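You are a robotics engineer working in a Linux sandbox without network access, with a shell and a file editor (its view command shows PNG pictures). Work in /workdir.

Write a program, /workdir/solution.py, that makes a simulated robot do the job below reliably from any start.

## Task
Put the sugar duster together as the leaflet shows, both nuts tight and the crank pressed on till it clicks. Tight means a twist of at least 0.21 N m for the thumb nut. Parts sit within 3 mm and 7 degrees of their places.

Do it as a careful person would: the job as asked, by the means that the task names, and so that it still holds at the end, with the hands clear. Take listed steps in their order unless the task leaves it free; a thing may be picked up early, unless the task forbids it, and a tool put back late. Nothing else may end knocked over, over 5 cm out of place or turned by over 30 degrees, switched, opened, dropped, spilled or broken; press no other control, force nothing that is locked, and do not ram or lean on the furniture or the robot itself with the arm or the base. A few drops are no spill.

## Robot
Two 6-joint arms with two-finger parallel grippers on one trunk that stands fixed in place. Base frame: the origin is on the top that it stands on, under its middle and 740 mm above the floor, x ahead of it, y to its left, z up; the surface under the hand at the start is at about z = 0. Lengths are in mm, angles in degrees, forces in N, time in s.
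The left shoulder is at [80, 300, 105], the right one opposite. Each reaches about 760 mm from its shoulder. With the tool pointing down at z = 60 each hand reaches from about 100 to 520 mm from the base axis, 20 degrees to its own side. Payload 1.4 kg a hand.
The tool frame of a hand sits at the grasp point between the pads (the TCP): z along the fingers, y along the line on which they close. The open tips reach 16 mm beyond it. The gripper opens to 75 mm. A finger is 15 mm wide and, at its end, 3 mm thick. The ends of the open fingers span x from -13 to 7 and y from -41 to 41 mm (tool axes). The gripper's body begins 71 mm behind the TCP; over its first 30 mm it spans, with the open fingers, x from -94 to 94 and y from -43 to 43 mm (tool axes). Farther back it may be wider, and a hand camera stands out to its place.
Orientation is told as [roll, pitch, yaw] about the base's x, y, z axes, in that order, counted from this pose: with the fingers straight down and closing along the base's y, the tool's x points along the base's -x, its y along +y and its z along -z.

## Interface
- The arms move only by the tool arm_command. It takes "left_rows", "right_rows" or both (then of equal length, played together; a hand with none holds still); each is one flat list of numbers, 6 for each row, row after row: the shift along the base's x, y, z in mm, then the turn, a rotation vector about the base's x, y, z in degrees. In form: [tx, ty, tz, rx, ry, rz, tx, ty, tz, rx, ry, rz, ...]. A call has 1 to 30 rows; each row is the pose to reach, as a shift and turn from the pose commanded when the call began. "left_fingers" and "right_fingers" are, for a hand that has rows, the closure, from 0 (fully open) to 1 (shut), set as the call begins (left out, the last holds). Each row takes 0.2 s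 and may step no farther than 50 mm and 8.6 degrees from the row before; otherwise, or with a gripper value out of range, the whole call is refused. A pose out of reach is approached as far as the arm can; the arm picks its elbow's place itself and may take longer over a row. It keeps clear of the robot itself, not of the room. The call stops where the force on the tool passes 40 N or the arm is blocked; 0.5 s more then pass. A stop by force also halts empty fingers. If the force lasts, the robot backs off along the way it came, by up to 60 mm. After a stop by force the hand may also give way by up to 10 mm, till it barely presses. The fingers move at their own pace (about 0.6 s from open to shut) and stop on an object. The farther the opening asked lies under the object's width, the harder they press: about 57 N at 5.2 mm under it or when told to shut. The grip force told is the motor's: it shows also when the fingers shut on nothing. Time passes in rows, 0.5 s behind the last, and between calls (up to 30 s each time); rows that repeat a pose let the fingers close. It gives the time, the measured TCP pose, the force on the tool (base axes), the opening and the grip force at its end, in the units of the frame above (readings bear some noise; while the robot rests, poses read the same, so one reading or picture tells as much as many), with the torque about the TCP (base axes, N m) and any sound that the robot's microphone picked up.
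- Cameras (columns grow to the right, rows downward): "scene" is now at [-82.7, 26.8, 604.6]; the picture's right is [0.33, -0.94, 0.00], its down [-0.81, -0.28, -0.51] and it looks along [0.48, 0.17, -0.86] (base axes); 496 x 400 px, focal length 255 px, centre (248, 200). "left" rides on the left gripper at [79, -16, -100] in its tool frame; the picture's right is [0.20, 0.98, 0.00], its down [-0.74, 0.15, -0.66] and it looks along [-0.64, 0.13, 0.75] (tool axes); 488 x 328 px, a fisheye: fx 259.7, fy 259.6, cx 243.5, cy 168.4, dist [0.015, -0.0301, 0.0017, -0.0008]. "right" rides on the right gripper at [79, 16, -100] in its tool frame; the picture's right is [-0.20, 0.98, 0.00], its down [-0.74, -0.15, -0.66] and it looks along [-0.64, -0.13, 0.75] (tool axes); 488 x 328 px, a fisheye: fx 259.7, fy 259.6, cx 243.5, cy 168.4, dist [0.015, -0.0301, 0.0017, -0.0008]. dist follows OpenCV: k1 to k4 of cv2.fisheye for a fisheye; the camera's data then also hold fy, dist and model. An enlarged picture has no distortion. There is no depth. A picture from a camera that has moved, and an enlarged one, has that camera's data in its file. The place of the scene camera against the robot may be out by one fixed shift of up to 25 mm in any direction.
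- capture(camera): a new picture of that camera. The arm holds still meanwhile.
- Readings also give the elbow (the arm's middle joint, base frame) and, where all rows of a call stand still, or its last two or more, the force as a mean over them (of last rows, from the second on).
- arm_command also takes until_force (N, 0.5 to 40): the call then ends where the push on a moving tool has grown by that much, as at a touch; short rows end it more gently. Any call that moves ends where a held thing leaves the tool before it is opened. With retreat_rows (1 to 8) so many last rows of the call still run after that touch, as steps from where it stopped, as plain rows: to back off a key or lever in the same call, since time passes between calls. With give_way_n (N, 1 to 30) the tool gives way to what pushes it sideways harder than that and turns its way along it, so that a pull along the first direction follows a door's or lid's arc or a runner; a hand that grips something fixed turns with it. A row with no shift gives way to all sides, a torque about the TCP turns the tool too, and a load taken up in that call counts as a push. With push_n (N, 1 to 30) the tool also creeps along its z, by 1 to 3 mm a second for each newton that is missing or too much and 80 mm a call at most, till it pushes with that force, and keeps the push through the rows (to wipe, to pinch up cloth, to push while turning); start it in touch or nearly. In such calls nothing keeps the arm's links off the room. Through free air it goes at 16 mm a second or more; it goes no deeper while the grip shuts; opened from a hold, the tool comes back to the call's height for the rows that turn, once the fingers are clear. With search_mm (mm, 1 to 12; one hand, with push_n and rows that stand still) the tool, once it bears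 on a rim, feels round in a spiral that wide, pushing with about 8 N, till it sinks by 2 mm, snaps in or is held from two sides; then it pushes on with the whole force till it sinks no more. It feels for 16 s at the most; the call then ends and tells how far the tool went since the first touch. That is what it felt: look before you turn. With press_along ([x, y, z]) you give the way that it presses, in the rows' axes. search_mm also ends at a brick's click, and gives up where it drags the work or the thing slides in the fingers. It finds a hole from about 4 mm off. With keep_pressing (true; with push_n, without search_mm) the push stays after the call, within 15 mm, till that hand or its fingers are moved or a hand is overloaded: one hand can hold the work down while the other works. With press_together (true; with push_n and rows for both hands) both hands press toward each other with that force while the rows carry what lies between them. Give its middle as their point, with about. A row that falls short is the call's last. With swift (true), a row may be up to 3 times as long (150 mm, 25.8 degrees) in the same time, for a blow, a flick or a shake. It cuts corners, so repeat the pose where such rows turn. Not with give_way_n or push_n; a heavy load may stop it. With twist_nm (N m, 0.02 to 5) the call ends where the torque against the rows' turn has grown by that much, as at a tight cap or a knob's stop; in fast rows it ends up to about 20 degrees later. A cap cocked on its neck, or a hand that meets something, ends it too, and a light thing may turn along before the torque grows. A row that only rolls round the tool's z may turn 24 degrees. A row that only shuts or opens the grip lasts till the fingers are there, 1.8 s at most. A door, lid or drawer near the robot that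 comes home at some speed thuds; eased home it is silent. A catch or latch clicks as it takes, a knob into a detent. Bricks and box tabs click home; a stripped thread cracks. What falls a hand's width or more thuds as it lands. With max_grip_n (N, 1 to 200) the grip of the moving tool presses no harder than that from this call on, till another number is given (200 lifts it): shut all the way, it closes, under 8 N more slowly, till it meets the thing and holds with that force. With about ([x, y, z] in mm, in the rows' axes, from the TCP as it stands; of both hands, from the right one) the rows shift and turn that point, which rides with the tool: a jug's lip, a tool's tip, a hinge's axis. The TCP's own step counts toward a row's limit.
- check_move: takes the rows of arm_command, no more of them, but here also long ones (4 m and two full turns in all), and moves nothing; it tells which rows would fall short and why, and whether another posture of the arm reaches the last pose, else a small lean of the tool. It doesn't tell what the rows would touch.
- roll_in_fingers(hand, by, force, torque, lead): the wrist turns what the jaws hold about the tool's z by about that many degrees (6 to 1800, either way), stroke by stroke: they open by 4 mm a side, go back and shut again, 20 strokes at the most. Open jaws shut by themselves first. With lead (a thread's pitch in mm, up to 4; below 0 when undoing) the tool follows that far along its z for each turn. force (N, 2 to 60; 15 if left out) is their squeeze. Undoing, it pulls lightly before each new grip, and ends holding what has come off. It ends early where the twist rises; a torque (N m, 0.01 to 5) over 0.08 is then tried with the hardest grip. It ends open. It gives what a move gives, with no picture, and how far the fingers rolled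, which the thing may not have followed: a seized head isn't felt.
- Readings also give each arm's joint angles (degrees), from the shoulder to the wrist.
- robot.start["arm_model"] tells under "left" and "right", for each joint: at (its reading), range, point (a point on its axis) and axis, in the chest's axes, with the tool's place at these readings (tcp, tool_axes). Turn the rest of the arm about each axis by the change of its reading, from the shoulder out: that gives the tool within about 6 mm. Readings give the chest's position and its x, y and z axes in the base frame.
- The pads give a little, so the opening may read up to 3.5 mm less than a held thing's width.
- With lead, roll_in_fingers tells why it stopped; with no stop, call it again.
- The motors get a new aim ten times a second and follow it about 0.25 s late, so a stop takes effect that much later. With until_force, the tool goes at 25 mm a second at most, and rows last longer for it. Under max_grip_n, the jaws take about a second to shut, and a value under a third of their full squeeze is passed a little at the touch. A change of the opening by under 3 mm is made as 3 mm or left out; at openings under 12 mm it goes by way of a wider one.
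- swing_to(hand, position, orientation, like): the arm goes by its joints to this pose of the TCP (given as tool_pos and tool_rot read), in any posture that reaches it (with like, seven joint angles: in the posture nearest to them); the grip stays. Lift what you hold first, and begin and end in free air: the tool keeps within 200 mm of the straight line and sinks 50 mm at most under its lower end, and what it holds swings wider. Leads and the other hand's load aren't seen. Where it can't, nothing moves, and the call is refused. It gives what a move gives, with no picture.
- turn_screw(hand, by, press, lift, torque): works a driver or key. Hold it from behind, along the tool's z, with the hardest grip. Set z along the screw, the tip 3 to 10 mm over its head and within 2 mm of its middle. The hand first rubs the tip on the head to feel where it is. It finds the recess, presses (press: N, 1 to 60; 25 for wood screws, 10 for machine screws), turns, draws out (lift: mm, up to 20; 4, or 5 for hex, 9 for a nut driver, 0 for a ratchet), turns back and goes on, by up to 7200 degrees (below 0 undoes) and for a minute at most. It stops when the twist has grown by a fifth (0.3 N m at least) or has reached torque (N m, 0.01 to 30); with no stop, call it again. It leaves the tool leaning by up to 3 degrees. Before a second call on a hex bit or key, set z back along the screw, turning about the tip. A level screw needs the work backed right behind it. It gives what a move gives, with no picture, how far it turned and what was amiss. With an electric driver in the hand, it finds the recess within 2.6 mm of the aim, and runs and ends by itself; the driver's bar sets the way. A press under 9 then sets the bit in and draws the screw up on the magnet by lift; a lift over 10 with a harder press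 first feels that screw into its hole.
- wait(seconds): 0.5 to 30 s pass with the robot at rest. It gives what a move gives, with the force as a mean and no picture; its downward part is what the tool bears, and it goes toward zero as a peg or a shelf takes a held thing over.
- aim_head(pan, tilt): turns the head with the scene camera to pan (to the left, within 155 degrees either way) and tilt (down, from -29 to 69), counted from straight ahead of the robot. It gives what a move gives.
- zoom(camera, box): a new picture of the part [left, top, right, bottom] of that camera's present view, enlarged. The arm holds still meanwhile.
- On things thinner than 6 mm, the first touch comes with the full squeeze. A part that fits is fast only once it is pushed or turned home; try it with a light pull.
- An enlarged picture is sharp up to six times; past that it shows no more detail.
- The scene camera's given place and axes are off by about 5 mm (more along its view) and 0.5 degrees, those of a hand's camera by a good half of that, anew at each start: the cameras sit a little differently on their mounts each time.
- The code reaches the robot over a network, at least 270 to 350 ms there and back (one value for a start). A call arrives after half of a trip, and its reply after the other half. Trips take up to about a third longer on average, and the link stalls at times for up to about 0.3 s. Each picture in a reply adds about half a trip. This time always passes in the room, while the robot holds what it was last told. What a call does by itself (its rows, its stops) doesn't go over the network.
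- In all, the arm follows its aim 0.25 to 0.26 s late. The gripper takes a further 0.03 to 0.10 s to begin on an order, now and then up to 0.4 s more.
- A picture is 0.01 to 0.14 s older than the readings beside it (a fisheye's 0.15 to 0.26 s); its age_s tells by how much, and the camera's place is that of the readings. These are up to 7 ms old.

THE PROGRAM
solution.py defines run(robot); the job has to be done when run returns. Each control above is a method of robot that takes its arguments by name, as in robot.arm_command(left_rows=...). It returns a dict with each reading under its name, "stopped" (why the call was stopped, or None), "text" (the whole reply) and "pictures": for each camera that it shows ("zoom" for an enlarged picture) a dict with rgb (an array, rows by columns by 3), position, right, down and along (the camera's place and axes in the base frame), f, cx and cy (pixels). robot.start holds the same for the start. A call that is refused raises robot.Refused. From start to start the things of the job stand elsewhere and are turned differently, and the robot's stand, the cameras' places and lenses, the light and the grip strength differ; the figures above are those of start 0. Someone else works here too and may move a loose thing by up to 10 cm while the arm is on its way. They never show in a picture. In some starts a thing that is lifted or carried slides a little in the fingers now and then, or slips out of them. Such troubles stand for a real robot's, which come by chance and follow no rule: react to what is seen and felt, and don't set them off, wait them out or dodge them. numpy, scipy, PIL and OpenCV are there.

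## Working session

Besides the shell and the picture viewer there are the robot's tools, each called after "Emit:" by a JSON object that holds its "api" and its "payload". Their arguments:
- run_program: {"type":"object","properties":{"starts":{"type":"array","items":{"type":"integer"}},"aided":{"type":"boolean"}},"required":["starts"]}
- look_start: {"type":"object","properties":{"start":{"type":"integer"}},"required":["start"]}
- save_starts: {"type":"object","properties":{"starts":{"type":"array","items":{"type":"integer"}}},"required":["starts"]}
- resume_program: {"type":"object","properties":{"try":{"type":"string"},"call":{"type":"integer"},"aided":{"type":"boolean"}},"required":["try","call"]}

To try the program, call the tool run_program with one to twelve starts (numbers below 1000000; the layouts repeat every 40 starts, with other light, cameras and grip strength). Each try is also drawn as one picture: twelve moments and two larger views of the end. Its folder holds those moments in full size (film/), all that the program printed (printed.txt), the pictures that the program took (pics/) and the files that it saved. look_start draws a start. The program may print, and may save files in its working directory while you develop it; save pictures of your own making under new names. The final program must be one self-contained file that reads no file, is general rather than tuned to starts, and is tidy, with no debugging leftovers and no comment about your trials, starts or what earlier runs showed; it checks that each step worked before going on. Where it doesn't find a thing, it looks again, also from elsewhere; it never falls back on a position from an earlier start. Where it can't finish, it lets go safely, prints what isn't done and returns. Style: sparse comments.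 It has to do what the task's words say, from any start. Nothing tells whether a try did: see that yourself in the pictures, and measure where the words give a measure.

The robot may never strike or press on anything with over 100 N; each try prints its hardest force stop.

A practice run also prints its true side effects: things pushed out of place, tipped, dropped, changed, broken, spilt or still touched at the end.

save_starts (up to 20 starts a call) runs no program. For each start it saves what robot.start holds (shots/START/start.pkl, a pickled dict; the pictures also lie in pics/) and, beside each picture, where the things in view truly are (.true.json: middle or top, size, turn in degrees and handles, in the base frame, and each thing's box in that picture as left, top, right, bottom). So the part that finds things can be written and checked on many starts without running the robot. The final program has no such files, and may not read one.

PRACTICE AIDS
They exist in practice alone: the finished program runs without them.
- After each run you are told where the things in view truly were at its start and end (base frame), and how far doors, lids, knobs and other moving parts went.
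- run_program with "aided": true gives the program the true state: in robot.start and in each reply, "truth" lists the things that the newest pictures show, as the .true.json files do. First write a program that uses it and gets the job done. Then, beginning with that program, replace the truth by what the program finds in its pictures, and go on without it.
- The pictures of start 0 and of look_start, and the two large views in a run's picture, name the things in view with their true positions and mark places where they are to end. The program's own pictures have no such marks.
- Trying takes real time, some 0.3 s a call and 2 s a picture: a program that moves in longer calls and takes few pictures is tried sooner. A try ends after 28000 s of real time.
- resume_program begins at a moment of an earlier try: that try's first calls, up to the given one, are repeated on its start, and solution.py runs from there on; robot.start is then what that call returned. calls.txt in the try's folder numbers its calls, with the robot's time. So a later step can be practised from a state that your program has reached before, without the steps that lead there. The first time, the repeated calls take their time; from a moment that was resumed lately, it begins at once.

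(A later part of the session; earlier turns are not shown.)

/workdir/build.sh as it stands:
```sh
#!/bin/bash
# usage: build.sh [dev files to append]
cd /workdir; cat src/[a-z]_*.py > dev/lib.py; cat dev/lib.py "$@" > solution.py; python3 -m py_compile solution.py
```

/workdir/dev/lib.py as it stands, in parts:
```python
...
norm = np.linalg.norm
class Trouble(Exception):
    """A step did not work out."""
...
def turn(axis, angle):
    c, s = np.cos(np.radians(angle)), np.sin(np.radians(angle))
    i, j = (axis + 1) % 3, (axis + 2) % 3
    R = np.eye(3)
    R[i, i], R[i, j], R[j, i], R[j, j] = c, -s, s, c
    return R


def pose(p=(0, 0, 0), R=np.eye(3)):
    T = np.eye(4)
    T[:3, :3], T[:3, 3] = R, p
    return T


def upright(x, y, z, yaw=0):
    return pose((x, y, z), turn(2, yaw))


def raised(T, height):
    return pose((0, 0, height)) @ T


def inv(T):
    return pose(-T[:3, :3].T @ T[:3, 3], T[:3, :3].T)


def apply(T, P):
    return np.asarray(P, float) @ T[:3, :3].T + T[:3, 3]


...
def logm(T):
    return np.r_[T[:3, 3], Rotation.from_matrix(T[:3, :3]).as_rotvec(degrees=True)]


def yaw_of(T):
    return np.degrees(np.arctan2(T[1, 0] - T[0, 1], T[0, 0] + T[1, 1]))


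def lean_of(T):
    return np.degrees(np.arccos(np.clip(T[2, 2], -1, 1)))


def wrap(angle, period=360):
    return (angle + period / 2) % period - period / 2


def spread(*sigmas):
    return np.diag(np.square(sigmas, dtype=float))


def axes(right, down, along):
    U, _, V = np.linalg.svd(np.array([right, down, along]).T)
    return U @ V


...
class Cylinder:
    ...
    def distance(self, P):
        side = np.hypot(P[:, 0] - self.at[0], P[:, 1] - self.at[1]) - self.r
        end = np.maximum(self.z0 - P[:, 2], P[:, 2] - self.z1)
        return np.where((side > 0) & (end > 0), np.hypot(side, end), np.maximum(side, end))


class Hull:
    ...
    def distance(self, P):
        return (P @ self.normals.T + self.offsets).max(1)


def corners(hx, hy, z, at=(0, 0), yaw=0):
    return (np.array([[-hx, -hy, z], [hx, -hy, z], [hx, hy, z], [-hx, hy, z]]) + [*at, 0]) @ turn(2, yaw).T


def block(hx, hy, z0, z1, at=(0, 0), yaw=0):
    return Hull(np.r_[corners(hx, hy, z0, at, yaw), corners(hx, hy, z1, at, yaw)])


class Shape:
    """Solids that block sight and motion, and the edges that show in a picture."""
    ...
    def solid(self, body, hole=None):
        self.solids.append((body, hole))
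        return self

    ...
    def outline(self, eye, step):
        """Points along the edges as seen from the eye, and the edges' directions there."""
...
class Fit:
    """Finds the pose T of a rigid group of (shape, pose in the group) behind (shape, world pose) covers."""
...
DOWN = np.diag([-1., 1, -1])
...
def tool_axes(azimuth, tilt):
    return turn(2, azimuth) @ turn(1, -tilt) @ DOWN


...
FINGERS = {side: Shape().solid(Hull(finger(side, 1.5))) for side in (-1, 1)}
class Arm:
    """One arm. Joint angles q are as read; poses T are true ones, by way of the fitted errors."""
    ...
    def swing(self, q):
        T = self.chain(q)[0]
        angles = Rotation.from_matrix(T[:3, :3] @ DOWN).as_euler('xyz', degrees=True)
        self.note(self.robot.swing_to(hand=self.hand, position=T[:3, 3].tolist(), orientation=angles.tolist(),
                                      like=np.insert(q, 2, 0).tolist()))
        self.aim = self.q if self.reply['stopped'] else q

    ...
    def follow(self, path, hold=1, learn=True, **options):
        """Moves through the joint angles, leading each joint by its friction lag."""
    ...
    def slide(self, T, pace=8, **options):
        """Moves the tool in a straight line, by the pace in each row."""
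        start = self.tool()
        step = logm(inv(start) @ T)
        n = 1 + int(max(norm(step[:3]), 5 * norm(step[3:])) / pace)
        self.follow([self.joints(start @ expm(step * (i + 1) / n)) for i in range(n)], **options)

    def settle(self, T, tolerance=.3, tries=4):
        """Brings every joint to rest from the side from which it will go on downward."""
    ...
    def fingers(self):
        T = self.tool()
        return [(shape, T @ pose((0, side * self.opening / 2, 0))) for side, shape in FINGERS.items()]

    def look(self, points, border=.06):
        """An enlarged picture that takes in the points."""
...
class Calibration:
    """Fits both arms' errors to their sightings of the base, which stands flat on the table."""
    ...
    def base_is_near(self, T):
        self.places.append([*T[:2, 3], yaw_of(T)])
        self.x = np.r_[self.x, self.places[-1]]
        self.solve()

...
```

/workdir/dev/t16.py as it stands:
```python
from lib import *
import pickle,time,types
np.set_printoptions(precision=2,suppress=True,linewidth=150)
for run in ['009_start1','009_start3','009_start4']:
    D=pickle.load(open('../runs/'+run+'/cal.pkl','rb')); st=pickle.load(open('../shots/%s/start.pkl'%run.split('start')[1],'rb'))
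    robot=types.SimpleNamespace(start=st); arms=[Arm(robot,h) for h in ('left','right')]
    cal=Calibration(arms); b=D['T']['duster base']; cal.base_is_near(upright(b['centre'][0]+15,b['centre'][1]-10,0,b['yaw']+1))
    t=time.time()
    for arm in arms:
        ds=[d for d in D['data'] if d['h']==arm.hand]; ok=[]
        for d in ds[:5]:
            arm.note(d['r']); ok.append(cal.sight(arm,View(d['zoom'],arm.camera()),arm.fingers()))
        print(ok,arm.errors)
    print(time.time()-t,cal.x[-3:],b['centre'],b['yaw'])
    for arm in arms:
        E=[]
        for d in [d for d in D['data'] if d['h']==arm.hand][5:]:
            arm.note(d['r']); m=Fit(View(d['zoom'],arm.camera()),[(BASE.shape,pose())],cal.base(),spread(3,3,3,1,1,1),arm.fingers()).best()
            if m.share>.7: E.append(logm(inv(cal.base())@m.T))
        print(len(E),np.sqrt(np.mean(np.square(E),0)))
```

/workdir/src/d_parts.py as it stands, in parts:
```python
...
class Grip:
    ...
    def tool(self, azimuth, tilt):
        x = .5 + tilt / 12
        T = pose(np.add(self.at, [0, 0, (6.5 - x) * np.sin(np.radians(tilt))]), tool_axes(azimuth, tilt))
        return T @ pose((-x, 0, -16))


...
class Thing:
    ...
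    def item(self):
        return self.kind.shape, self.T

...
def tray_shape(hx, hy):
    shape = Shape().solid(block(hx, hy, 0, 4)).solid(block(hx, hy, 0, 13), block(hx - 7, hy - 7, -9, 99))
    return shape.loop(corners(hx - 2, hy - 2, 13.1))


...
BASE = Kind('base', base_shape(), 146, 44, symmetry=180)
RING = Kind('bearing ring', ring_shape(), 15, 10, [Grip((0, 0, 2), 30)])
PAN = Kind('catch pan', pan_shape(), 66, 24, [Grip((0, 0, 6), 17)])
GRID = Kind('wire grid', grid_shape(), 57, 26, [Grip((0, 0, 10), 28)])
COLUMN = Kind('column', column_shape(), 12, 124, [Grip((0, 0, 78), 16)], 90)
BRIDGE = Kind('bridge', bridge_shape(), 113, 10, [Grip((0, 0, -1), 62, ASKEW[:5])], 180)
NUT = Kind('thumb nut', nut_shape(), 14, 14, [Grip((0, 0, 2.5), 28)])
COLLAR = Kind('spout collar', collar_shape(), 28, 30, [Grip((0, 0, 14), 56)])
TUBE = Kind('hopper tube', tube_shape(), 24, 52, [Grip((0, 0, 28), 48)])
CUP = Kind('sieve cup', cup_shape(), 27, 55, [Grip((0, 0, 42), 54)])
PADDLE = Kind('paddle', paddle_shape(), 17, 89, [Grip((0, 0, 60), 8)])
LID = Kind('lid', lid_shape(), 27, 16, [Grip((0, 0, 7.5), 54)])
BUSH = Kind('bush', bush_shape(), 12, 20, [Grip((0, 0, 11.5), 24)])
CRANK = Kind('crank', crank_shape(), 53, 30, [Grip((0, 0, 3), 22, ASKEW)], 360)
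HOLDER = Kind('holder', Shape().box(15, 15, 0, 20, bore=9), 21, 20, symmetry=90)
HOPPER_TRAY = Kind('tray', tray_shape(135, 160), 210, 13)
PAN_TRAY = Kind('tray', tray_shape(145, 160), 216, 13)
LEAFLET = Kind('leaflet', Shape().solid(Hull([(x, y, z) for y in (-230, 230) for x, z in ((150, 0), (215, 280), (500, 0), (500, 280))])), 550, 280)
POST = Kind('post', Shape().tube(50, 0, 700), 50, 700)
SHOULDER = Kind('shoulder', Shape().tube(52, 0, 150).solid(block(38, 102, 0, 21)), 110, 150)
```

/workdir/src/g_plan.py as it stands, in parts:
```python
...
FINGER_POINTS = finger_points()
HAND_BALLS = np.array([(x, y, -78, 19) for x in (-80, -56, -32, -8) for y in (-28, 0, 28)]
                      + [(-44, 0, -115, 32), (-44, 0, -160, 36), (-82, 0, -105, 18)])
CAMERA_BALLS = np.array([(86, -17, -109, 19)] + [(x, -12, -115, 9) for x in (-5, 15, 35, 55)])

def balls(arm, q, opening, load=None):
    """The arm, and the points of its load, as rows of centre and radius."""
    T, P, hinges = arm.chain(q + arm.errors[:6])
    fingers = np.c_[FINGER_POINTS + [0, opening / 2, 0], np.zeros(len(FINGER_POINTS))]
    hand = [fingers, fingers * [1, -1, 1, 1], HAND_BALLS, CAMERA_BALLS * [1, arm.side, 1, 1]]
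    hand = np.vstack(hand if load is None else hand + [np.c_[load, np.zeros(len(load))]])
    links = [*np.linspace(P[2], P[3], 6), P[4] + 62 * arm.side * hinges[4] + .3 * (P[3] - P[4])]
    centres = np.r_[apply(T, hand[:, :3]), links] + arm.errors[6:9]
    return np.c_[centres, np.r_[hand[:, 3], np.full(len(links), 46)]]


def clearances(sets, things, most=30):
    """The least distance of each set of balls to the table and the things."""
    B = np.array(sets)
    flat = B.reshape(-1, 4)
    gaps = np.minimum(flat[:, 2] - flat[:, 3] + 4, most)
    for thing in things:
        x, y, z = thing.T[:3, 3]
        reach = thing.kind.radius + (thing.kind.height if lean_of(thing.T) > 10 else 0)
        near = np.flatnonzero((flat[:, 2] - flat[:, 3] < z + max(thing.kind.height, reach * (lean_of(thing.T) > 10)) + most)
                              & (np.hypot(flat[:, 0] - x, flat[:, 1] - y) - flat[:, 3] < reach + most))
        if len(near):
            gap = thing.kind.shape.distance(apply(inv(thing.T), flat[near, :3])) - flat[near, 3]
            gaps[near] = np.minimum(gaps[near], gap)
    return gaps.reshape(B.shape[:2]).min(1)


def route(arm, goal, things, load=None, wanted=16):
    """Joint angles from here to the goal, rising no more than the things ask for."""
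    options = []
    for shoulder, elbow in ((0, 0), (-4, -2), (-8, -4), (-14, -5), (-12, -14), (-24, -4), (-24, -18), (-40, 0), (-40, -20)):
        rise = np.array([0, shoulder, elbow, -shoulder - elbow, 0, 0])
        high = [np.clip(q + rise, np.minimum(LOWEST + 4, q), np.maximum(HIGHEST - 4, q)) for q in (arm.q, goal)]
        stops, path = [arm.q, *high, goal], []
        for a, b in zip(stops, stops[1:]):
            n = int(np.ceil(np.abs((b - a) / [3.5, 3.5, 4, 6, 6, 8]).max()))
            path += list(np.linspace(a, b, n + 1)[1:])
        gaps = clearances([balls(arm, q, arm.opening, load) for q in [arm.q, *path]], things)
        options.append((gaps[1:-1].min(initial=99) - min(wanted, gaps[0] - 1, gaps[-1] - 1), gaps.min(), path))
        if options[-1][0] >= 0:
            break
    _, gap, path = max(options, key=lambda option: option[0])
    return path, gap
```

View /workdir/m1.png

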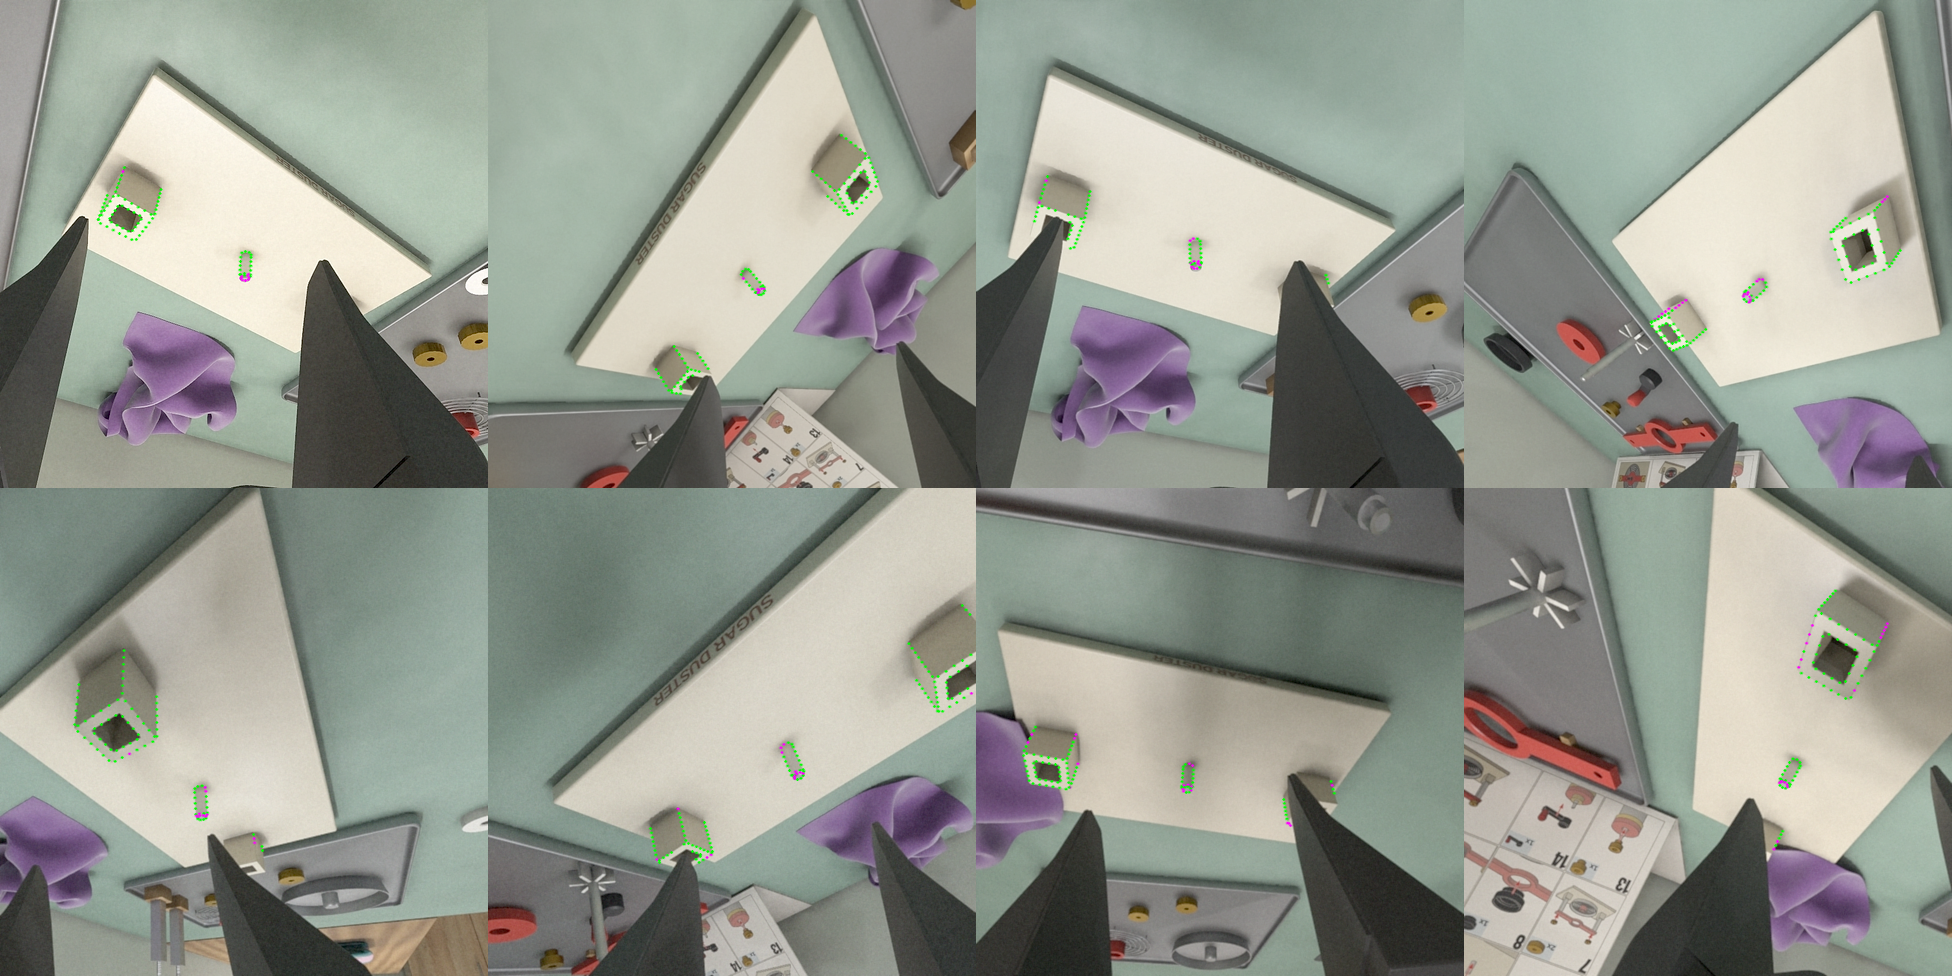

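```bash
cd /workdir; sed -i 's/Shape().solid(block(125, 75, 0, 14)).loop(corners(124.7, 74.65, 13.4))/Shape().solid(block(124.7, 74.65, 0, 13.4)).loop(corners(124.7, 74.65, 13.4))/' src/d_parts.py
sed -i 's/return shape.loop(corners(hx - 2, hy - 2, 13))/return shape.loop(corners(hx - 2, hy - 2, 13.1))/' src/d_parts.py; ./build.sh; cd dev; python3 t16.py
```

```text
[True, True, True, True, True] [-0.58  0.11 -0.57 -1.75 -3.14 -2.21  2.12 -0.61  0.09  0.28 -0.55  0.   -0.76  0.72  1.25 -0.16  0.05  0.09]
[True, True, True, True, True] [ 0.06  0.11 -0.51 -3.51  0.2  -4.12 -2.76  0.05  1.72  0.13 -0.57  0.   -1.84  1.42  0.61 -0.   -0.1  -0.01]
2.021759510040283 [357.06  87.76 -97.78] [346.0, 91.0, 22.0] -98.0
19 [0.48 0.28 0.27 0.09 0.08 0.08]
19 [0.34 0.79 0.42 0.08 0.11 0.07]
[True, True, True, True, True] [-0.79  0.44  0.3   1.78 -2.21 -3.81  6.08 -1.06  1.02  0.09 -0.98  0.   -0.73 -0.08  1.92 -0.07 -0.02  0.04]
[True, True, True, True, True] [-0.81  0.57 -0.01  2.96 -1.93  3.23  3.66 -2.85 -0.01 -0.2  -0.68 -0.    0.33 -2.05 -2.84  0.12  0.01 -0.  ]
2.094193458557129 [345.39  98.95 -89.18] [353.0, 97.0, 22.0] -89.0
19 [0.59 0.72 0.23 0.07 0.08 0.08]
19 [1.19 0.97 0.36 0.14 0.19 0.09]
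[True, True, True, True, True] [-0.68  0.12 -0.2   1.62 -0.38  4.71  4.75 -0.94  1.52  0.09 -0.2   0.   -0.25  1.04 -2.1  -0.15  0.09  0.06]
[True, True, True, True, True] [-1.07  0.1   0.49  5.41 -1.05  2.04 11.28 -1.07 -1.39 -0.22 -0.67 -0.    1.69 -0.2   0.7  -0.05 -0.02 -0.1 ]
2.02751088142395 [361.01 -43.63 174.73] [373.0, -40.0, 22.0] 175.0
19 [0.45 0.61 0.81 0.11 0.06 0.11]
19 [1.18 0.97 0.61 0.08 0.14 0.12]
```

```bash
cd /workdir/src; python3 - <<'E'
s=open('g_plan.py').read()
a=s.index('def clearances'); b=s.index('def route')
s=s[:a]+'''def clearances(sets, things, most=20):
    """The least distance of each set of balls to the table and to each of the things."""
    B = np.array(sets)
    flat = B.reshape(-1, 4)
    gaps = np.full((len(things) + 1, len(flat)), float(most))
    gaps[0] = np.minimum(flat[:, 2] - flat[:, 3], most)
    for gap, thing in zip(gaps[1:], things):
        box = thing.box()
        low, high = box.min(0) - most, box.max(0) + most
        near = np.flatnonzero(((flat[:, :3] + flat[:, 3:] > low) & (flat[:, :3] - flat[:, 3:] < high)).all(1))
        if len(near):
            gap[near] = np.minimum(thing.kind.shape.distance(apply(inv(thing.T), flat[near, :3])) - flat[near, 3], most)
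    return gaps.reshape(len(gaps), *B.shape[:2]).min(2).T


def stance_costs(arm, stances, opening, things):
    """What speaks against each stance, a list of tool poses that the hand has to pass through."""
    costs = np.full(len(stances), np.inf)
    joints = [[arm.joints(T, exact=False) for T in stance] for stance in stances]
    leeway = np.array([min(arm.leeway(q) for q in qs) for qs in joints])
    able = np.flatnonzero(leeway > 3)
    if len(able):
        gaps = clearances([np.vstack([balls(arm, q, opening) for q in joints[i]]) for i in able], things)
        first = np.array([joints[i][0] for i in able])
        costs[able] = (np.where(gaps.min(1) > .8, .25 * (np.maximum(8 - gaps, 0) ** 2).sum(1), np.inf)
                       + .08 * np.maximum(14 - leeway[able], 0) ** 2
                       + .03 * np.abs(first[:, 4] - 90) + .01 * np.abs(first[:, 5]))
    return costs


'''+s[b:]
s=s.replace("for q in [arm.q, *path]], things)","for q in [arm.q, *path]], things).min(1)")
s=s.replace("[(x, y, -78, 19) for","[(x, y, -78, 23) for").replace("(-44, 0, -115, 32), (-44, 0, -160, 36), (-82, 0, -105, 18)","(-44, 0, -115, 36), (-44, 0, -160, 40), (-82, 0, -105, 22)").replace("(86, -17, -109, 19)] + [(x, -12, -115, 9)","(86, -17, -109, 23)] + [(x, -12, -115, 13)")
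s=s.replace("np.full(len(links), 46)","np.full(len(links), 50)")
open('g_plan.py','w').write(s)
s=open('d_parts.py').read()
s=s.replace("Shape().solid(block(hx, hy, 0, 4)).solid(block(hx, hy, 0, 13)","Shape().solid(block(hx, hy, 0, 13)")
open('d_parts.py','w').write(s)
E
cat > j_job.py <<'E'
# ---------------------------------------------------------------- the job

PARKED = np.array([-25., -40, 100, 70, 90, 0])
TILTS = (0, 8, 15, 22, 27, 31, 35, 39, 43, 48)


@dataclass
class Plan:
    cost: float
    arm: Arm
    grip: Grip
    tool: np.ndarray  # in the frame of the part
    opening: float
    pick_turn: float
    seat: np.ndarray


@dataclass
class Load:
    thing: Thing
    width: float
    T: np.ndarray  # in the frame of the tool


def turns(kind):
    return np.arange(0, 360, kind.symmetry or 15)


def spun(T, angle):
    return T @ upright(0, 0, 0, angle)


def hover_height(kind, grip):
    return kind.height - grip.at[2] + 26


class Job:
    def __init__(self, robot):
        self.robot = robot
        self.arms = [Arm(robot, 'left'), Arm(robot, 'right')]
        self.calibration = Calibration(self.arms)
        self.fixed = [Thing(POST, pose())] + [Thing(SHOULDER, arm.root) for arm in self.arms]
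        self.base, self.loose, self.built, self.load = None, [], [], None

    def things(self):
        return self.fixed + self.loose + self.built

    def travel(self, arm, q, **options):
        for other in self.arms:
            if other is not arm and np.abs(other.q - PARKED).max() > 8:
                other.follow(route(other, PARKED, self.things())[0], learn=False)
        load = self.load and apply(self.load.T, self.load.thing.kind.shape.outline(np.array([0, 0, 999]), 12)[0])
        path, gap = route(arm, q, self.things(), load)
        if gap < 0:
            raise Trouble('there is no clear way for the arm')
        arm.follow(path or [q], hold=3, **options)

    def calibrate(self, arm):
        rng, base = np.random.default_rng(0), self.calibration.base()
        heading = np.degrees(np.arctan2(*(base - arm.root)[1::-1, 3]))
        options = []
        while len(options) < 80:
            R = tool_axes(heading + rng.uniform(-60, 60), rng.uniform(-5, 45)) @ turn(2, rng.uniform(-60, 60))
            sight = R @ [rng.uniform(-.45, -.2), rng.uniform(-.2, .2), .94]
            T = pose(base[:3, 3] - sight * rng.uniform(240, 420) - R @ arm.mount[:3, 3], R)
            q = arm.joints(T, exact=False)
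            if arm.leeway(q) > 5 and abs(q[4] - 90) < 55 and balls(arm, q, 75)[:, 2].min() > 160:
                if clearances([balls(arm, q, 75)], self.things(), 40).min() > 39:
                    options.append(q)
        options, seen = np.array(options), []
        for _ in range(9):
            apart = norm(options[:, None] - (seen or [options.mean(0)]), axis=2).min(1)
            pick = apart.argmax() if seen else apart.argmin()
            self.travel(arm, options[pick], opening=75)
            view = arm.look(apply(self.calibration.base(), corners(125, 75, 14)), .08 if seen else .2)
            if self.calibration.sight(arm, view, arm.fingers()):
                seen.append(options[pick])
            options = np.delete(options, pick, 0)
            if len(seen) == 6:
                return
        raise Trouble('the base was not found by the hand camera')

    def plan(self, thing, seats, rise):
        """The best way for one hand to take the thing to one of the seats, coming down from the rise."""
        kind, things, best = thing.kind, self.things(), None
        others = [t for t in things if t is not thing]
        for arm, grip, tilt in itertools.product(self.arms, kind.grips, TILTS):
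            for azimuth in grip.azimuths:
                G, cost = grip.tool(azimuth, tilt), .12 * abs(tilt - 15) + .05 * abs(wrap(azimuth, 180))
                if best and cost > best.cost:
                    continue
                place = stance_costs(arm, [[raised(S @ G, h) for h in (0, rise + 14)] for S in seats],
                                     grip.width + 8, others)
                cost += place.min()
                for room, price in ((18, 0), (9, 5)):
                    if cost + price >= (best.cost if best else np.inf):
                        break
                    opening, up = min(grip.width + room, 75), hover_height(kind, grip)
                    pick = stance_costs(arm, [[raised(spun(thing.T, a) @ G, h) for h in (0, up / 2, up)]
                                              for a in turns(kind)], opening, things) + cost + price
                    if pick.min() < (best.cost if best else np.inf):
                        best = Plan(pick.min(), arm, grip, G, opening, turns(kind)[pick.argmin()], seats[place.argmin()])
        return best

    def spot(self, arm, thing, doubt):
        view = arm.look(thing.box(2.5 * doubt))
        covers = arm.fingers() + [t.item() for t in self.loose + self.built if t is not thing]
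        cov = spread(doubt, doubt, 2, .3, .3, doubt if thing.kind.symmetry else .01)
        return Fit(view, [(thing.kind.shape, pose())], thing.T, cov, covers).best()

    def pick(self, thing, plan):
        arm, kind = plan.arm, thing.kind
        up = hover_height(kind, plan.grip)

        def goal(height=0):
            return raised(upright(*thing.T[:3, 3], yaw_of(thing.T) + plan.pick_turn) @ plan.tool, height)

        self.travel(arm, arm.joints(goal(up)), opening=plan.opening)
        for doubt, height in ((7, up - 16), (2, 0)):
            match = self.spot(arm, thing, doubt)
            if match.share < .5:
                raise Trouble(f'the {kind.name} is not where it was seen')
            thing.T = match.T
            arm.settle(goal(up - 16), .8, 2)
        arm.slide(goal(), 5)
        if abs((arm.tool() - goal())[2, 3]) > 1:
            arm.slide(goal(), 5)
        self.load = Load(thing, plan.grip.width, inv(arm.tool()) @ spun(thing.T, plan.pick_turn))
        self.loose.remove(thing)
        arm.grip(0)
        if not plan.grip.width - 5 < arm.opening < plan.grip.width + 2:
            raise Trouble(f'the {kind.name} was not caught')
        arm.slide(raised(arm.tool(), 30), 5)

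    def check_load(self, arm, view=None, doubt=1., covers=()):
        load = self.load
        load.thing.T = arm.tool() @ load.T
        view = view or arm.look(load.thing.box(4))
        cov = spread(*[2 * doubt] * 3, 1.5 * doubt, 1.5 * doubt, 2 * doubt if load.thing.kind.symmetry else .01)
        match = Fit(view, [(load.thing.kind.shape, pose())], load.thing.T, cov, arm.fingers() + list(covers)).best()
        load.thing.T, load.T = match.T, inv(arm.tool()) @ match.T
        return match


E
cd /workdir; cat > dev/drv.py <<'E'
import pickle,time,traceback
np.set_printoptions(precision=2,suppress=True,linewidth=170)
LOG=[]; T0=time.time()
_best=Fit.best
def _b(self,*a,**k):
    m=_best(self,*a,**k); LOG.append(dict(fit=self,m=m,tag=TAG[0])); self.view.maps=None; return m
Fit.best=_b; TAG=['']
NAMES={'bearing ring':RING,'catch pan':PAN,'wire grid':GRID,'square column':COLUMN,'hopper bridge':BRIDGE,'thumb nut':NUT,'spout collar':COLLAR,'hopper tube':TUBE,'sieve cup':CUP,'stirring paddle':PADDLE,'hopper lid':LID,'shaft bush':BUSH,'crank handle':CRANK,'duster base':BASE}
def true_thing(t):
    k=NAMES[t['name']]; T=upright(*t['centre'][:2],t['foot_top_z'][0],t['yaw'])
    return Thing(k,T@pose((-21,0,0)) if k is CRANK else T)
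def truth_survey(job):
    robot=job.robot; seen={}
    def add(r):
        for t in r['truth']:
            if t['name'] in NAMES: seen[t['name'],tuple(t['centre'])]=t
    add(robot.start)
    for arm in job.arms: arm.swing(np.r_[arm.q[0],PARKED[1:]]); arm.swing(PARKED)
    for pan in (45,-45):
        robot.aim_head(pan=pan,tilt=60); add(robot.capture(camera='scene'))
    th=[true_thing(t) for t in seen.values()]
    job.base=[t for t in th if t.kind is BASE][0]; job.built=[job.base]; job.loose=[t for t in th if t.kind is not BASE]
    print('seen',len(job.loose))
    br=[t for t in th if t.kind is BRIDGE][0]; F=spun(br.T,90); F[2,3]=0
    if F[:2,0]@F[:2,3]<0: F=spun(F,180)
    job.fixed+=[Thing(HOPPER_TRAY,F@pose((-118,0,0))),Thing(LEAFLET,F@pose((-118,0,0))),Thing(PAN_TRAY,F@pose((-118,600,0)))]
    job.fixed+=[Thing(HOLDER,t.T.copy()) for t in th if t.kind is COLUMN]
    job.calibration.base_is_near(job.base.T); old=job.base.T
    for arm in job.arms: job.calibrate(arm)
    job.base.T=job.calibration.base(); d=(job.base.T-old)[:3,3]; print('shift',d,'cpu %.1f'%time.process_time())
    if norm(d)<20:
        for t in job.loose+job.fixed[3:]: t.T=pose(d)@t.T
def dump():
    out=[]
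    for l in LOG:
        f=l['fit']; v=f.view; kinds={id(k.shape):n for n,k in globals().items() if isinstance(k,Kind)}; kinds.update({id(s):'F%d'%k for k,s in FINGERS.items()})
        out.append(dict(tag=l['tag'],pic=dict(rgb=v.rgb,f=v.f,cx=v.centre[0]+.5,cy=v.centre[1]+.5),cam=v.T,group=[(kinds.get(id(s)),S) for s,S in f.group],covers=[(kinds.get(id(s)),S) for s,S in f.covers],prior=f.prior,cov=f.cov,T=l['m'].T,share=l['m'].share,count=l['m'].count))
    pickle.dump(out,open('fits.pkl','wb'))
E
cat > dev/e7.py <<'E'
import os
def run(robot):
    job=Job(robot); truth_survey(job); n=int(os.getcwd().split('start')[-1]); shots=[]
    sets={1:[RING,PAN,GRID,COLUMN,NUT],3:[BRIDGE,COLLAR,TUBE,CUP],4:[PADDLE,LID,BUSH,CRANK]}[n]
    robot.aim_head(pan=0,tilt=35); sc=robot.capture(camera='scene')['pictures']['scene']; S=pose(sc['position'],axes(sc['right'],sc['down'],sc['along']))
    try:
      for kind in sets:
        TAG[0]=kind.name; thing=[t for t in job.loose if t.kind is kind][0]; t0=time.process_time()
        plan=job.plan(thing,[spun(thing.T,a) for a in turns(kind)],20); arm=plan.arm
        print(kind.name,arm.hand,'cost %.1f'%plan.cost,'tilt %.0f'%lean_of(plan.tool@pose(R=DOWN)),plan.opening,'cpu %.1f'%(time.process_time()-t0))
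        job.pick(thing,plan); home=spun(thing.T,plan.pick_turn); G0=job.load.T; m=job.check_load(arm)
        print('  open',arm.opening,'share %.2f'%m.share,'inhand',logm(inv(G0)@job.load.T),'y %.2f'%job.load.T[1,3],'vs plan',logm(plan.tool@job.load.T))
        c=apply(S,[0,0,400])
        for el in (0,25,55):
            best=None
            for ro in range(0,360,15):
                for a in range(0,360,15):
                    R=S[:3,:3]@turn(2,ro)@turn(0,90-el)@turn(2,a); T=pose(c,R)@pose((0,0,-kind.height/2))@inv(job.load.T); q=arm.joints(T,False)
                    tl=S[:3,2]@T[:3,:3]
                    if arm.leeway(q)>8 and tl[2]<.15:
                        s=-abs(tl[1])*40-np.abs(q-[30,0,90,90,90,0]).sum()*.05
                        if best is None or s>best[0]: best=(s,q)
            if best is None: continue
            job.travel(arm,best[1]); W=arm.tool()@job.load.T; C=apply(inv(S),apply(W,[0,0,kind.height/2])); u=C[:2]/C[2]*sc['f']+[sc['cx'],sc['cy']]; w=(max(kind.radius,kind.height*.6)+32)*sc['f']/400
            z=robot.zoom(camera='scene',box=[int(u[0]-w),int(u[1]-w*.8),int(u[0]+w),int(u[1]+w*.8)])['pictures']['zoom']; shots.append((kind.name,z,W,arm.fingers()[0][1],arm.fingers()[1][1]))
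        job.travel(arm,arm.joints(raised(home,36)@inv(job.load.T))); G0=job.load.T; m=job.check_load(arm); print('  back: share %.2f'%m.share,logm(inv(G0)@job.load.T))
        for k in range(3): print('  settle',arm.settle(raised(home,24)@inv(job.load.T),0,1))
        arm.slide(raised(home,-1.5)@inv(job.load.T),4,learn=False); print('  down',(arm.tool()@job.load.T-home)[:3,3],arm.force)
        arm.grip(plan.opening); job.load=None; thing.T=home; job.loose.append(thing); arm.slide(raised(arm.tool(),hover_height(kind,plan.grip)),6)
    except Exception: traceback.print_exc()
    dump(); pickle.dump(shots,open('shots.pkl','wb'))
E
./build.sh dev/drv.py dev/e7.py
```

```text
(no output)
```

Emit:
{"api": "run_program", "payload": {"starts": [1,3,4], "aided": true}}

```text
start 1: the program ran to its end; ended at 168 s after 69 calls; force stops 0; side effects: duster pan is still touched; picture: runs/011_start1/film.png
truly, at the start (base frame, mm): duster base middle [346.0, 91.0, 22.0], turned -98.0 degrees; bearing ring middle [272.0, 264.0, 9.0], turned -169.0 degrees; catch pan middle [292.0, 450.0, 16.0], turned -90.0 degrees; wire grid middle [448.0, 450.0, 17.0], turned -90.0 degrees; hopper bridge middle [488.0, -210.0, 17.0], turned -90.0 degrees; square column middle [495.0, 345.0, 66.0], turned -90.0 degrees; square column middle [495.0, 290.0, 66.0], turned -90.0 degrees; spout collar middle [164.0, -352.0, 15.0], turned -79.0 degrees; hopper tube middle [145.0, -144.0, 26.0], turned 131.0 degrees; sieve cup middle [254.0, -250.0, 32.0], turned -13.0 degrees; stirring paddle middle [361.0, -126.0, 49.0], turned -126.0 degrees; hopper lid middle [343.0, -203.0, 12.0], turned 125.0 degrees; shaft bush middle [356.0, -278.0, 14.0], turned -178.0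 degrees; thumb nut middle [325.0, 320.0, 11.0], turned -90.0 degrees; thumb nut middle [368.0, 310.0, 11.0], turned 107.0 degrees; crank handle middle [427.0, -180.0, 19.0], turned 86.0 degrees
truly, at the end (base frame, mm): duster base middle [346.0, 91.0, 22.0], turned -98.0 degrees; bearing ring middle [271.0, 264.0, 13.0], turned -168.0 degrees; catch pan middle [292.0, 451.0, 16.0], turned -90.0 degrees; wire grid middle [448.0, 450.0, 17.0], turned -90.0 degrees; hopper bridge middle [488.0, -210.0, 17.0], turned -90.0 degrees; square column middle [495.0, 345.0, 66.0], turned -90.0 degrees; square column middle [495.0, 290.0, 66.0], turned -90.0 degrees; spout collar middle [164.0, -352.0, 15.0], turned -79.0 degrees; hopper tube middle [145.0, -144.0, 26.0], turned 131.0 degrees; sieve cup middle [254.0, -250.0, 32.0], turned -13.0 degrees; stirring paddle middle [361.0, -126.0, 49.0], turned -126.0 degrees; hopper lid middle [343.0, -203.0, 12.0], turned 125.0 degrees; shaft bush middle [356.0, -278.0, 14.0], turned -178.0 degrees; thumb nut middle [325.0, 320.0, 11.0], turned -90.0 degrees; thumb nut middle [368.0, 310.0, 11.0], turned 107.0 degrees; crank handle middle [427.0, -180.0, 19.0], turned 86.0 degrees
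seen 15
shift [ 8.87 -1.82  0.  ] cpu 4.2
bearing ring left cost 4.0 tilt 15 48 cpu 0.4
  open 30.8 share 0.57 inhand [-0.3  -2.08 -1.29 -0.39  0.06 -0.  ] y -0.56 vs plan [-0.51 -0.56 -0.12  0.17 -0.11  0.08]
  back: share 0.59 [-0.03 -0.08  0.09 -0.01  0.02 -0.  ]
  settle [ 0.27  0.23 -1.92]
  settle [-0.55 -0.99  0.31]
  settle [ 0.07  1.58 -1.43]
  down [-1.48 -0.6   7.37] [ 1.3  2.8 13.2]
catch pan left cost 6.9 tilt 15 35 cpu 0.6
Traceback (most recent call last):
  File "solution.py", line 964, in run
    job.pick(thing,plan); home=spun(thing.T,plan.pick_turn); G0=job.load.T; m=job.check_load(arm)
    ~~~~~~~~^^^^^^^^^^^^
  File "solution.py", line 903, in pick
    raise Trouble(f'the {kind.name} was not caught')
<run_path>.Trouble: the catch pan was not caught

start 3: the program ran to its end; ended at 285 s after 120 calls; force stops 0; side effects: duster sieve is still touched; picture: runs/011_start3/film.png
truly, at the start (base frame, mm): duster base middle [353.0, 97.0, 22.0], turned -89.0 degrees; bearing ring middle [170.0, 285.0, 5.0], turned 141.0 degrees; catch pan middle [300.0, 431.0, 16.0], turned -101.0 degrees; wire grid middle [453.0, 451.0, 17.0], turned -89.0 degrees; hopper bridge middle [488.0, -210.0, 17.0], turned -90.0 degrees; square column middle [501.0, 346.0, 66.0], turned -89.0 degrees; square column middle [502.0, 291.0, 66.0], turned -89.0 degrees; spout collar middle [304.0, -379.0, 15.0], turned 44.0 degrees; hopper tube middle [177.0, -322.0, 26.0], turned -166.0 degrees; sieve cup middle [103.0, -130.0, 28.0], turned 90.0 degrees; stirring paddle middle [352.0, -97.0, 49.0], turned -84.0 degrees; hopper lid middle [333.0, -198.0, 12.0], turned 81.0 degrees; shaft bush middle [425.0, -279.0, 14.0], turned -70.0 degrees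; thumb nut middle [332.0, 320.0, 11.0], turned -89.0 degrees; thumb nut middle [445.0, 362.0, 11.0], turned -179.0 degrees; crank handle middle [407.0, -156.0, 19.0], turned -71.0 degrees
truly, at the end (base frame, mm): duster base middle [353.0, 97.0, 22.0], turned -89.0 degrees; bearing ring middle [170.0, 285.0, 5.0], turned 141.0 degrees; catch pan middle [300.0, 431.0, 16.0], turned -101.0 degrees; wire grid middle [453.0, 451.0, 17.0], turned -89.0 degrees; hopper bridge middle [486.0, -216.0, 17.0], turned -89.0 degrees; square column middle [501.0, 346.0, 66.0], turned -89.0 degrees; square column middle [502.0, 291.0, 66.0], turned -89.0 degrees; spout collar middle [303.0, -379.0, 15.0], turned 44.0 degrees; hopper tube middle [178.0, -321.0, 26.0], turned -167.0 degrees; sieve cup middle [103.0, -130.0, 28.0], turned 90.0 degrees; stirring paddle middle [348.0, -104.0, 49.0], turned -83.0 degrees; hopper lid middle [331.0, -206.0, 12.0], turned 82.0 degrees; shaft bush middle [424.0, -286.0, 14.0], turned -69.0 degrees; thumb nut middle [332.0, 320.0, 11.0], turned -89.0 degrees; thumb nut middle [445.0, 362.0, 11.0], turned -179.0 degrees; crank handle middle [404.0, -163.0, 19.0], turned -70.0 degrees
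seen 15
shift [-10.83   2.84   0.  ] cpu 4.3
bridge right cost 52.1 tilt 43 71 cpu 0.2
  open 63.0 share 0.66 inhand [-0.14  0.21 -0.11  0.42  0.19 -0.18] y -0.51 vs plan [-0.32 -0.4   0.65  0.18 -0.18 -0.57]
  back: share 0.70 [ 0.39  0.15  0.1   0.1  -0.01 -0.18]
  settle [-0.77  0.76 -0.35]
  settle [-0.68  1.04 -1.04]
  settle [ 0.24 -0.21  0.66]
  down [1.04 0.08 0.78] [ 0.5 -1.4  2.6]
spout collar right cost 0.2 tilt 15 74 cpu 0.2
  open 55.0 share 0.48 inhand [-1.01 -0.1  -0.06 -0.83  0.42 -0.  ] y -0.86 vs plan [ 0.34 -0.86 -0.79 -1.29  0.66  0.35]
  back: share 0.49 [ 0.03 -0.04 -0.13 -0.05  0.16 -0.  ]
  settle [ 1.3   0.24 -2.93]
  settle [ 0.68 -1.11  0.32]
  settle [-1.33  0.17 -0.26]
  down [0.14 0.11 0.81] [-0.9  0.3  5.4]
hopper tube right cost 1.7 tilt 15 66 cpu 0.3
  open 46.8 share 0.71 inhand [ 1.33 -1.51 -0.33  0.   -0.07  0.  ] y -0.80 vs plan [ 1.35 -0.8  -0.   -0.28  0.56 -0.29]
  back: share 0.71 [ 0.13  0.15 -0.05  0.2  -0.11 -0.  ]
  settle [3.09 0.82 2.29]
  settle [-0.28  0.05 -0.09]
  settle [-0.27  0.34 -0.3 ]
  down [ 2.34 -0.84  0.12] [ 1.  -0.3  2.5]
sieve cup right cost 0.7 tilt 15 72 cpu 0.4
Traceback (most recent call last):
  File "solution.py", line 964, in run
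    job.pick(thing,plan); home=spun(thing.T,plan.pick_turn); G0=job.load.T; m=job.check_load(arm)
    ~~~~~~~~^^^^^^^^^^^^
  File "solution.py", line 903, in pick
    raise Trouble(f'the {kind.name} was not caught')
<run_path>.Trouble: the sieve cup was not caught

start 4: the program ran to its end; ended at 265 s after 109 calls; force stops 0; side effects: none; picture: runs/011_start4/film.png
truly, at the start (base frame, mm): duster base middle [373.0, -40.0, 22.0], turned 175.0 degrees; bearing ring middle [138.0, 154.0, 5.0], turned 18.0 degrees; catch pan middle [292.0, 350.0, 16.0], turned -90.0 degrees; wire grid middle [448.0, 350.0, 17.0], turned -90.0 degrees; hopper bridge middle [488.0, -310.0, 17.0], turned -90.0 degrees; square column middle [495.0, 245.0, 66.0], turned -90.0 degrees; square column middle [495.0, 190.0, 66.0], turned -90.0 degrees; spout collar middle [258.0, -225.0, 19.0], turned -90.0 degrees; hopper tube middle [136.0, -415.0, 26.0], turned 136.0 degrees; sieve cup middle [146.0, -227.0, 28.0], turned -177.0 degrees; stirring paddle middle [333.0, -207.0, 49.0], turned 31.0 degrees; hopper lid middle [317.0, -399.0, 12.0], turned -100.0 degrees; shaft bush middle [321.0, -460.0, 10.0], turned 85.0 degrees; thumb nut middle [349.0, 194.0, 11.0], turned -113.0 degrees; thumb nut middle [411.0, 230.0, 11.0], turned -41.0 degrees; crank handle middle [405.0, -409.0, 19.0], turned -44.0 degrees
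truly, at the end (base frame, mm): duster base middle [373.0, -33.0, 22.0], turned 179.0 degrees; bearing ring middle [138.0, 154.0, 5.0], turned 18.0 degrees; catch pan middle [292.0, 350.0, 16.0], turned -90.0 degrees; wire grid middle [448.0, 350.0, 17.0], turned -90.0 degrees; hopper bridge middle [436.0, -145.0, 44.0], turned -61.0 degrees; square column middle [495.0, 245.0, 66.0], turned -90.0 degrees; square column middle [495.0, 190.0, 66.0], turned -90.0 degrees; spout collar middle [213.0, -167.0, 25.0], turned -57.0 degrees; sieve cup middle [146.0, -227.0, 28.0], turned -177.0 degrees; stirring paddle middle [246.0, -129.0, 61.0], turned 34.0 degrees; hopper lid middle [347.0, -280.0, 26.0], turned -63.0 degrees; shaft bush middle [321.0, -459.0, 10.0], turned 83.0 degrees; thumb nut middle [349.0, 194.0, 11.0], turned -113.0 degrees; thumb nut middle [411.0, 230.0, 11.0], turned -41.0 degrees; crank handle middle [442.0, -241.0, 48.0], turned -16.0 degrees; hopper tray middle [373.0, -188.0, 30.0], turned -63.0 degrees
seen 15
shift [-14.57  -1.76   0.  ] cpu 4.4
paddle right cost 0.1 tilt 15 26 cpu 0.2
  open 6.6 share 0.30 inhand [-0.08 -1.32  0.66 -0.93  0.46 -0.  ] y -0.67 vs plan [-0.4  -0.67  0.82 -0.66  0.42  0.05]
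  back: share 0.30 [ 1.39 -1.02  0.93 -1.13  0.46  0.  ]
  settle [ 0.4  -0.25 -0.53]
  settle [0.56 0.36 0.91]
  settle [-0.96 -0.28 -0.36]
  down [-1.89 -0.09  1.7 ] [-1.4  1.1  5.2]
lid right cost 0.1 tilt 15 72 cpu 0.2
  open 51.1 share 0.96 inhand [ 0.03 -0.41  1.18  0.07  0.02 -0.  ] y -0.18 vs plan [-1.82 -0.18 -1.22 -0.02  0.69  0.04]
  back: share 0.97 [ 0.01  0.01 -0.01  0.03  0.   -0.  ]
  settle [-0.16  0.84 -3.25]
  settle [ 0.63 -0.51  0.45]
  settle [0.36 0.53 0.38]
  down [-2.16  0.23 -0.17] [-1.2 -0.3  5.5]
bush right cost 3.1 tilt 15 42 cpu 0.3
  open 24.8 share 0.89 inhand [ 0.13 -2.16  0.01 -1.34  0.1   0.  ] y -1.90 vs plan [ 0.88 -1.9  -0.52 -1.31  0.07  0.12]
  back: share 0.94 [-1.7   1.91 -4.67  1.3  -0.16  0.  ]
  settle [-1.36  1.55 -1.11]
  settle [ 0.18 -0.5  -1.2 ]
  settle [ 0.16 -0.5   0.52]
  down [-0.4   0.31 -0.4 ] [-2.1 -0.5  4.2]
crank right cost 9.2 tilt 15 40 cpu 0.2
Traceback (most recent call last):
  File "solution.py", line 964, in run
    job.pick(thing,plan); home=spun(thing.T,plan.pick_turn); G0=job.load.T; m=job.check_load(arm)
    ~~~~~~~~^^^^^^^^^^^^
  File "solution.py", line 893, in pick
    raise Trouble(f'the {kind.name} is not where it was seen')
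<run_path>.Trouble: the crank is not where it was seen
```

View /workdir/runs/011_start4/film.png

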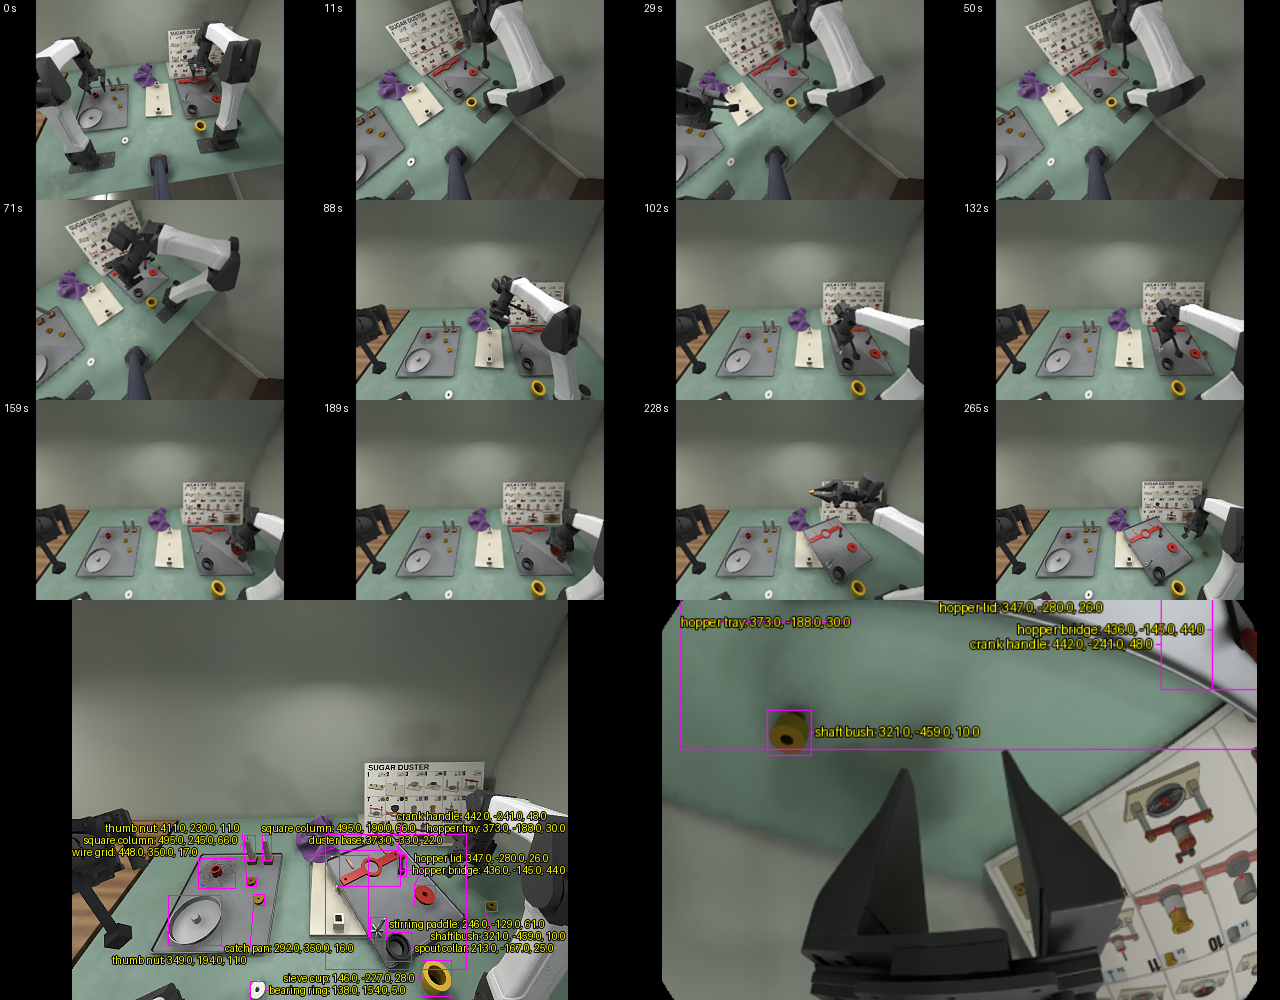

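```bash
cd /workdir; sed -n '1,3p;84,110p' runs/011_start4/calls.txt | cut -c1-200; ls runs/011_start4/film
```

```text
1 1.7 s swing_to
2 3.0 s swing_to
3 4.9 s swing_to
84 202.1 s arm_command
85 202.6 s zoom
86 205.0 s arm_command
87 207.1 s arm_command
88 207.4 s zoom
89 209.8 s arm_command
90 211.6 s arm_command
91 217.7 s arm_command
92 220.0 s arm_command
93 220.3 s zoom
94 227.6 s arm_command
95 230.2 s arm_command
96 230.6 s zoom
97 237.7 s arm_command
98 240.8 s arm_command
99 241.1 s zoom
100 247.4 s arm_command
101 247.7 s zoom
102 250.0 s arm_command
103 252.2 s arm_command
104 254.2 s arm_command
105 256.7 s arm_command
106 258.1 s arm_command
107 260.4 s arm_command
108 263.9 s arm_command
109 264.3 s zoom
00_0s.png
01_11s.png
02_29s.png
03_50s.png
04_71s.png
05_88s.png
06_102s.png
07_132s.png
08_159s.png
09_189s.png
10_228s.png
11_265s.png
```

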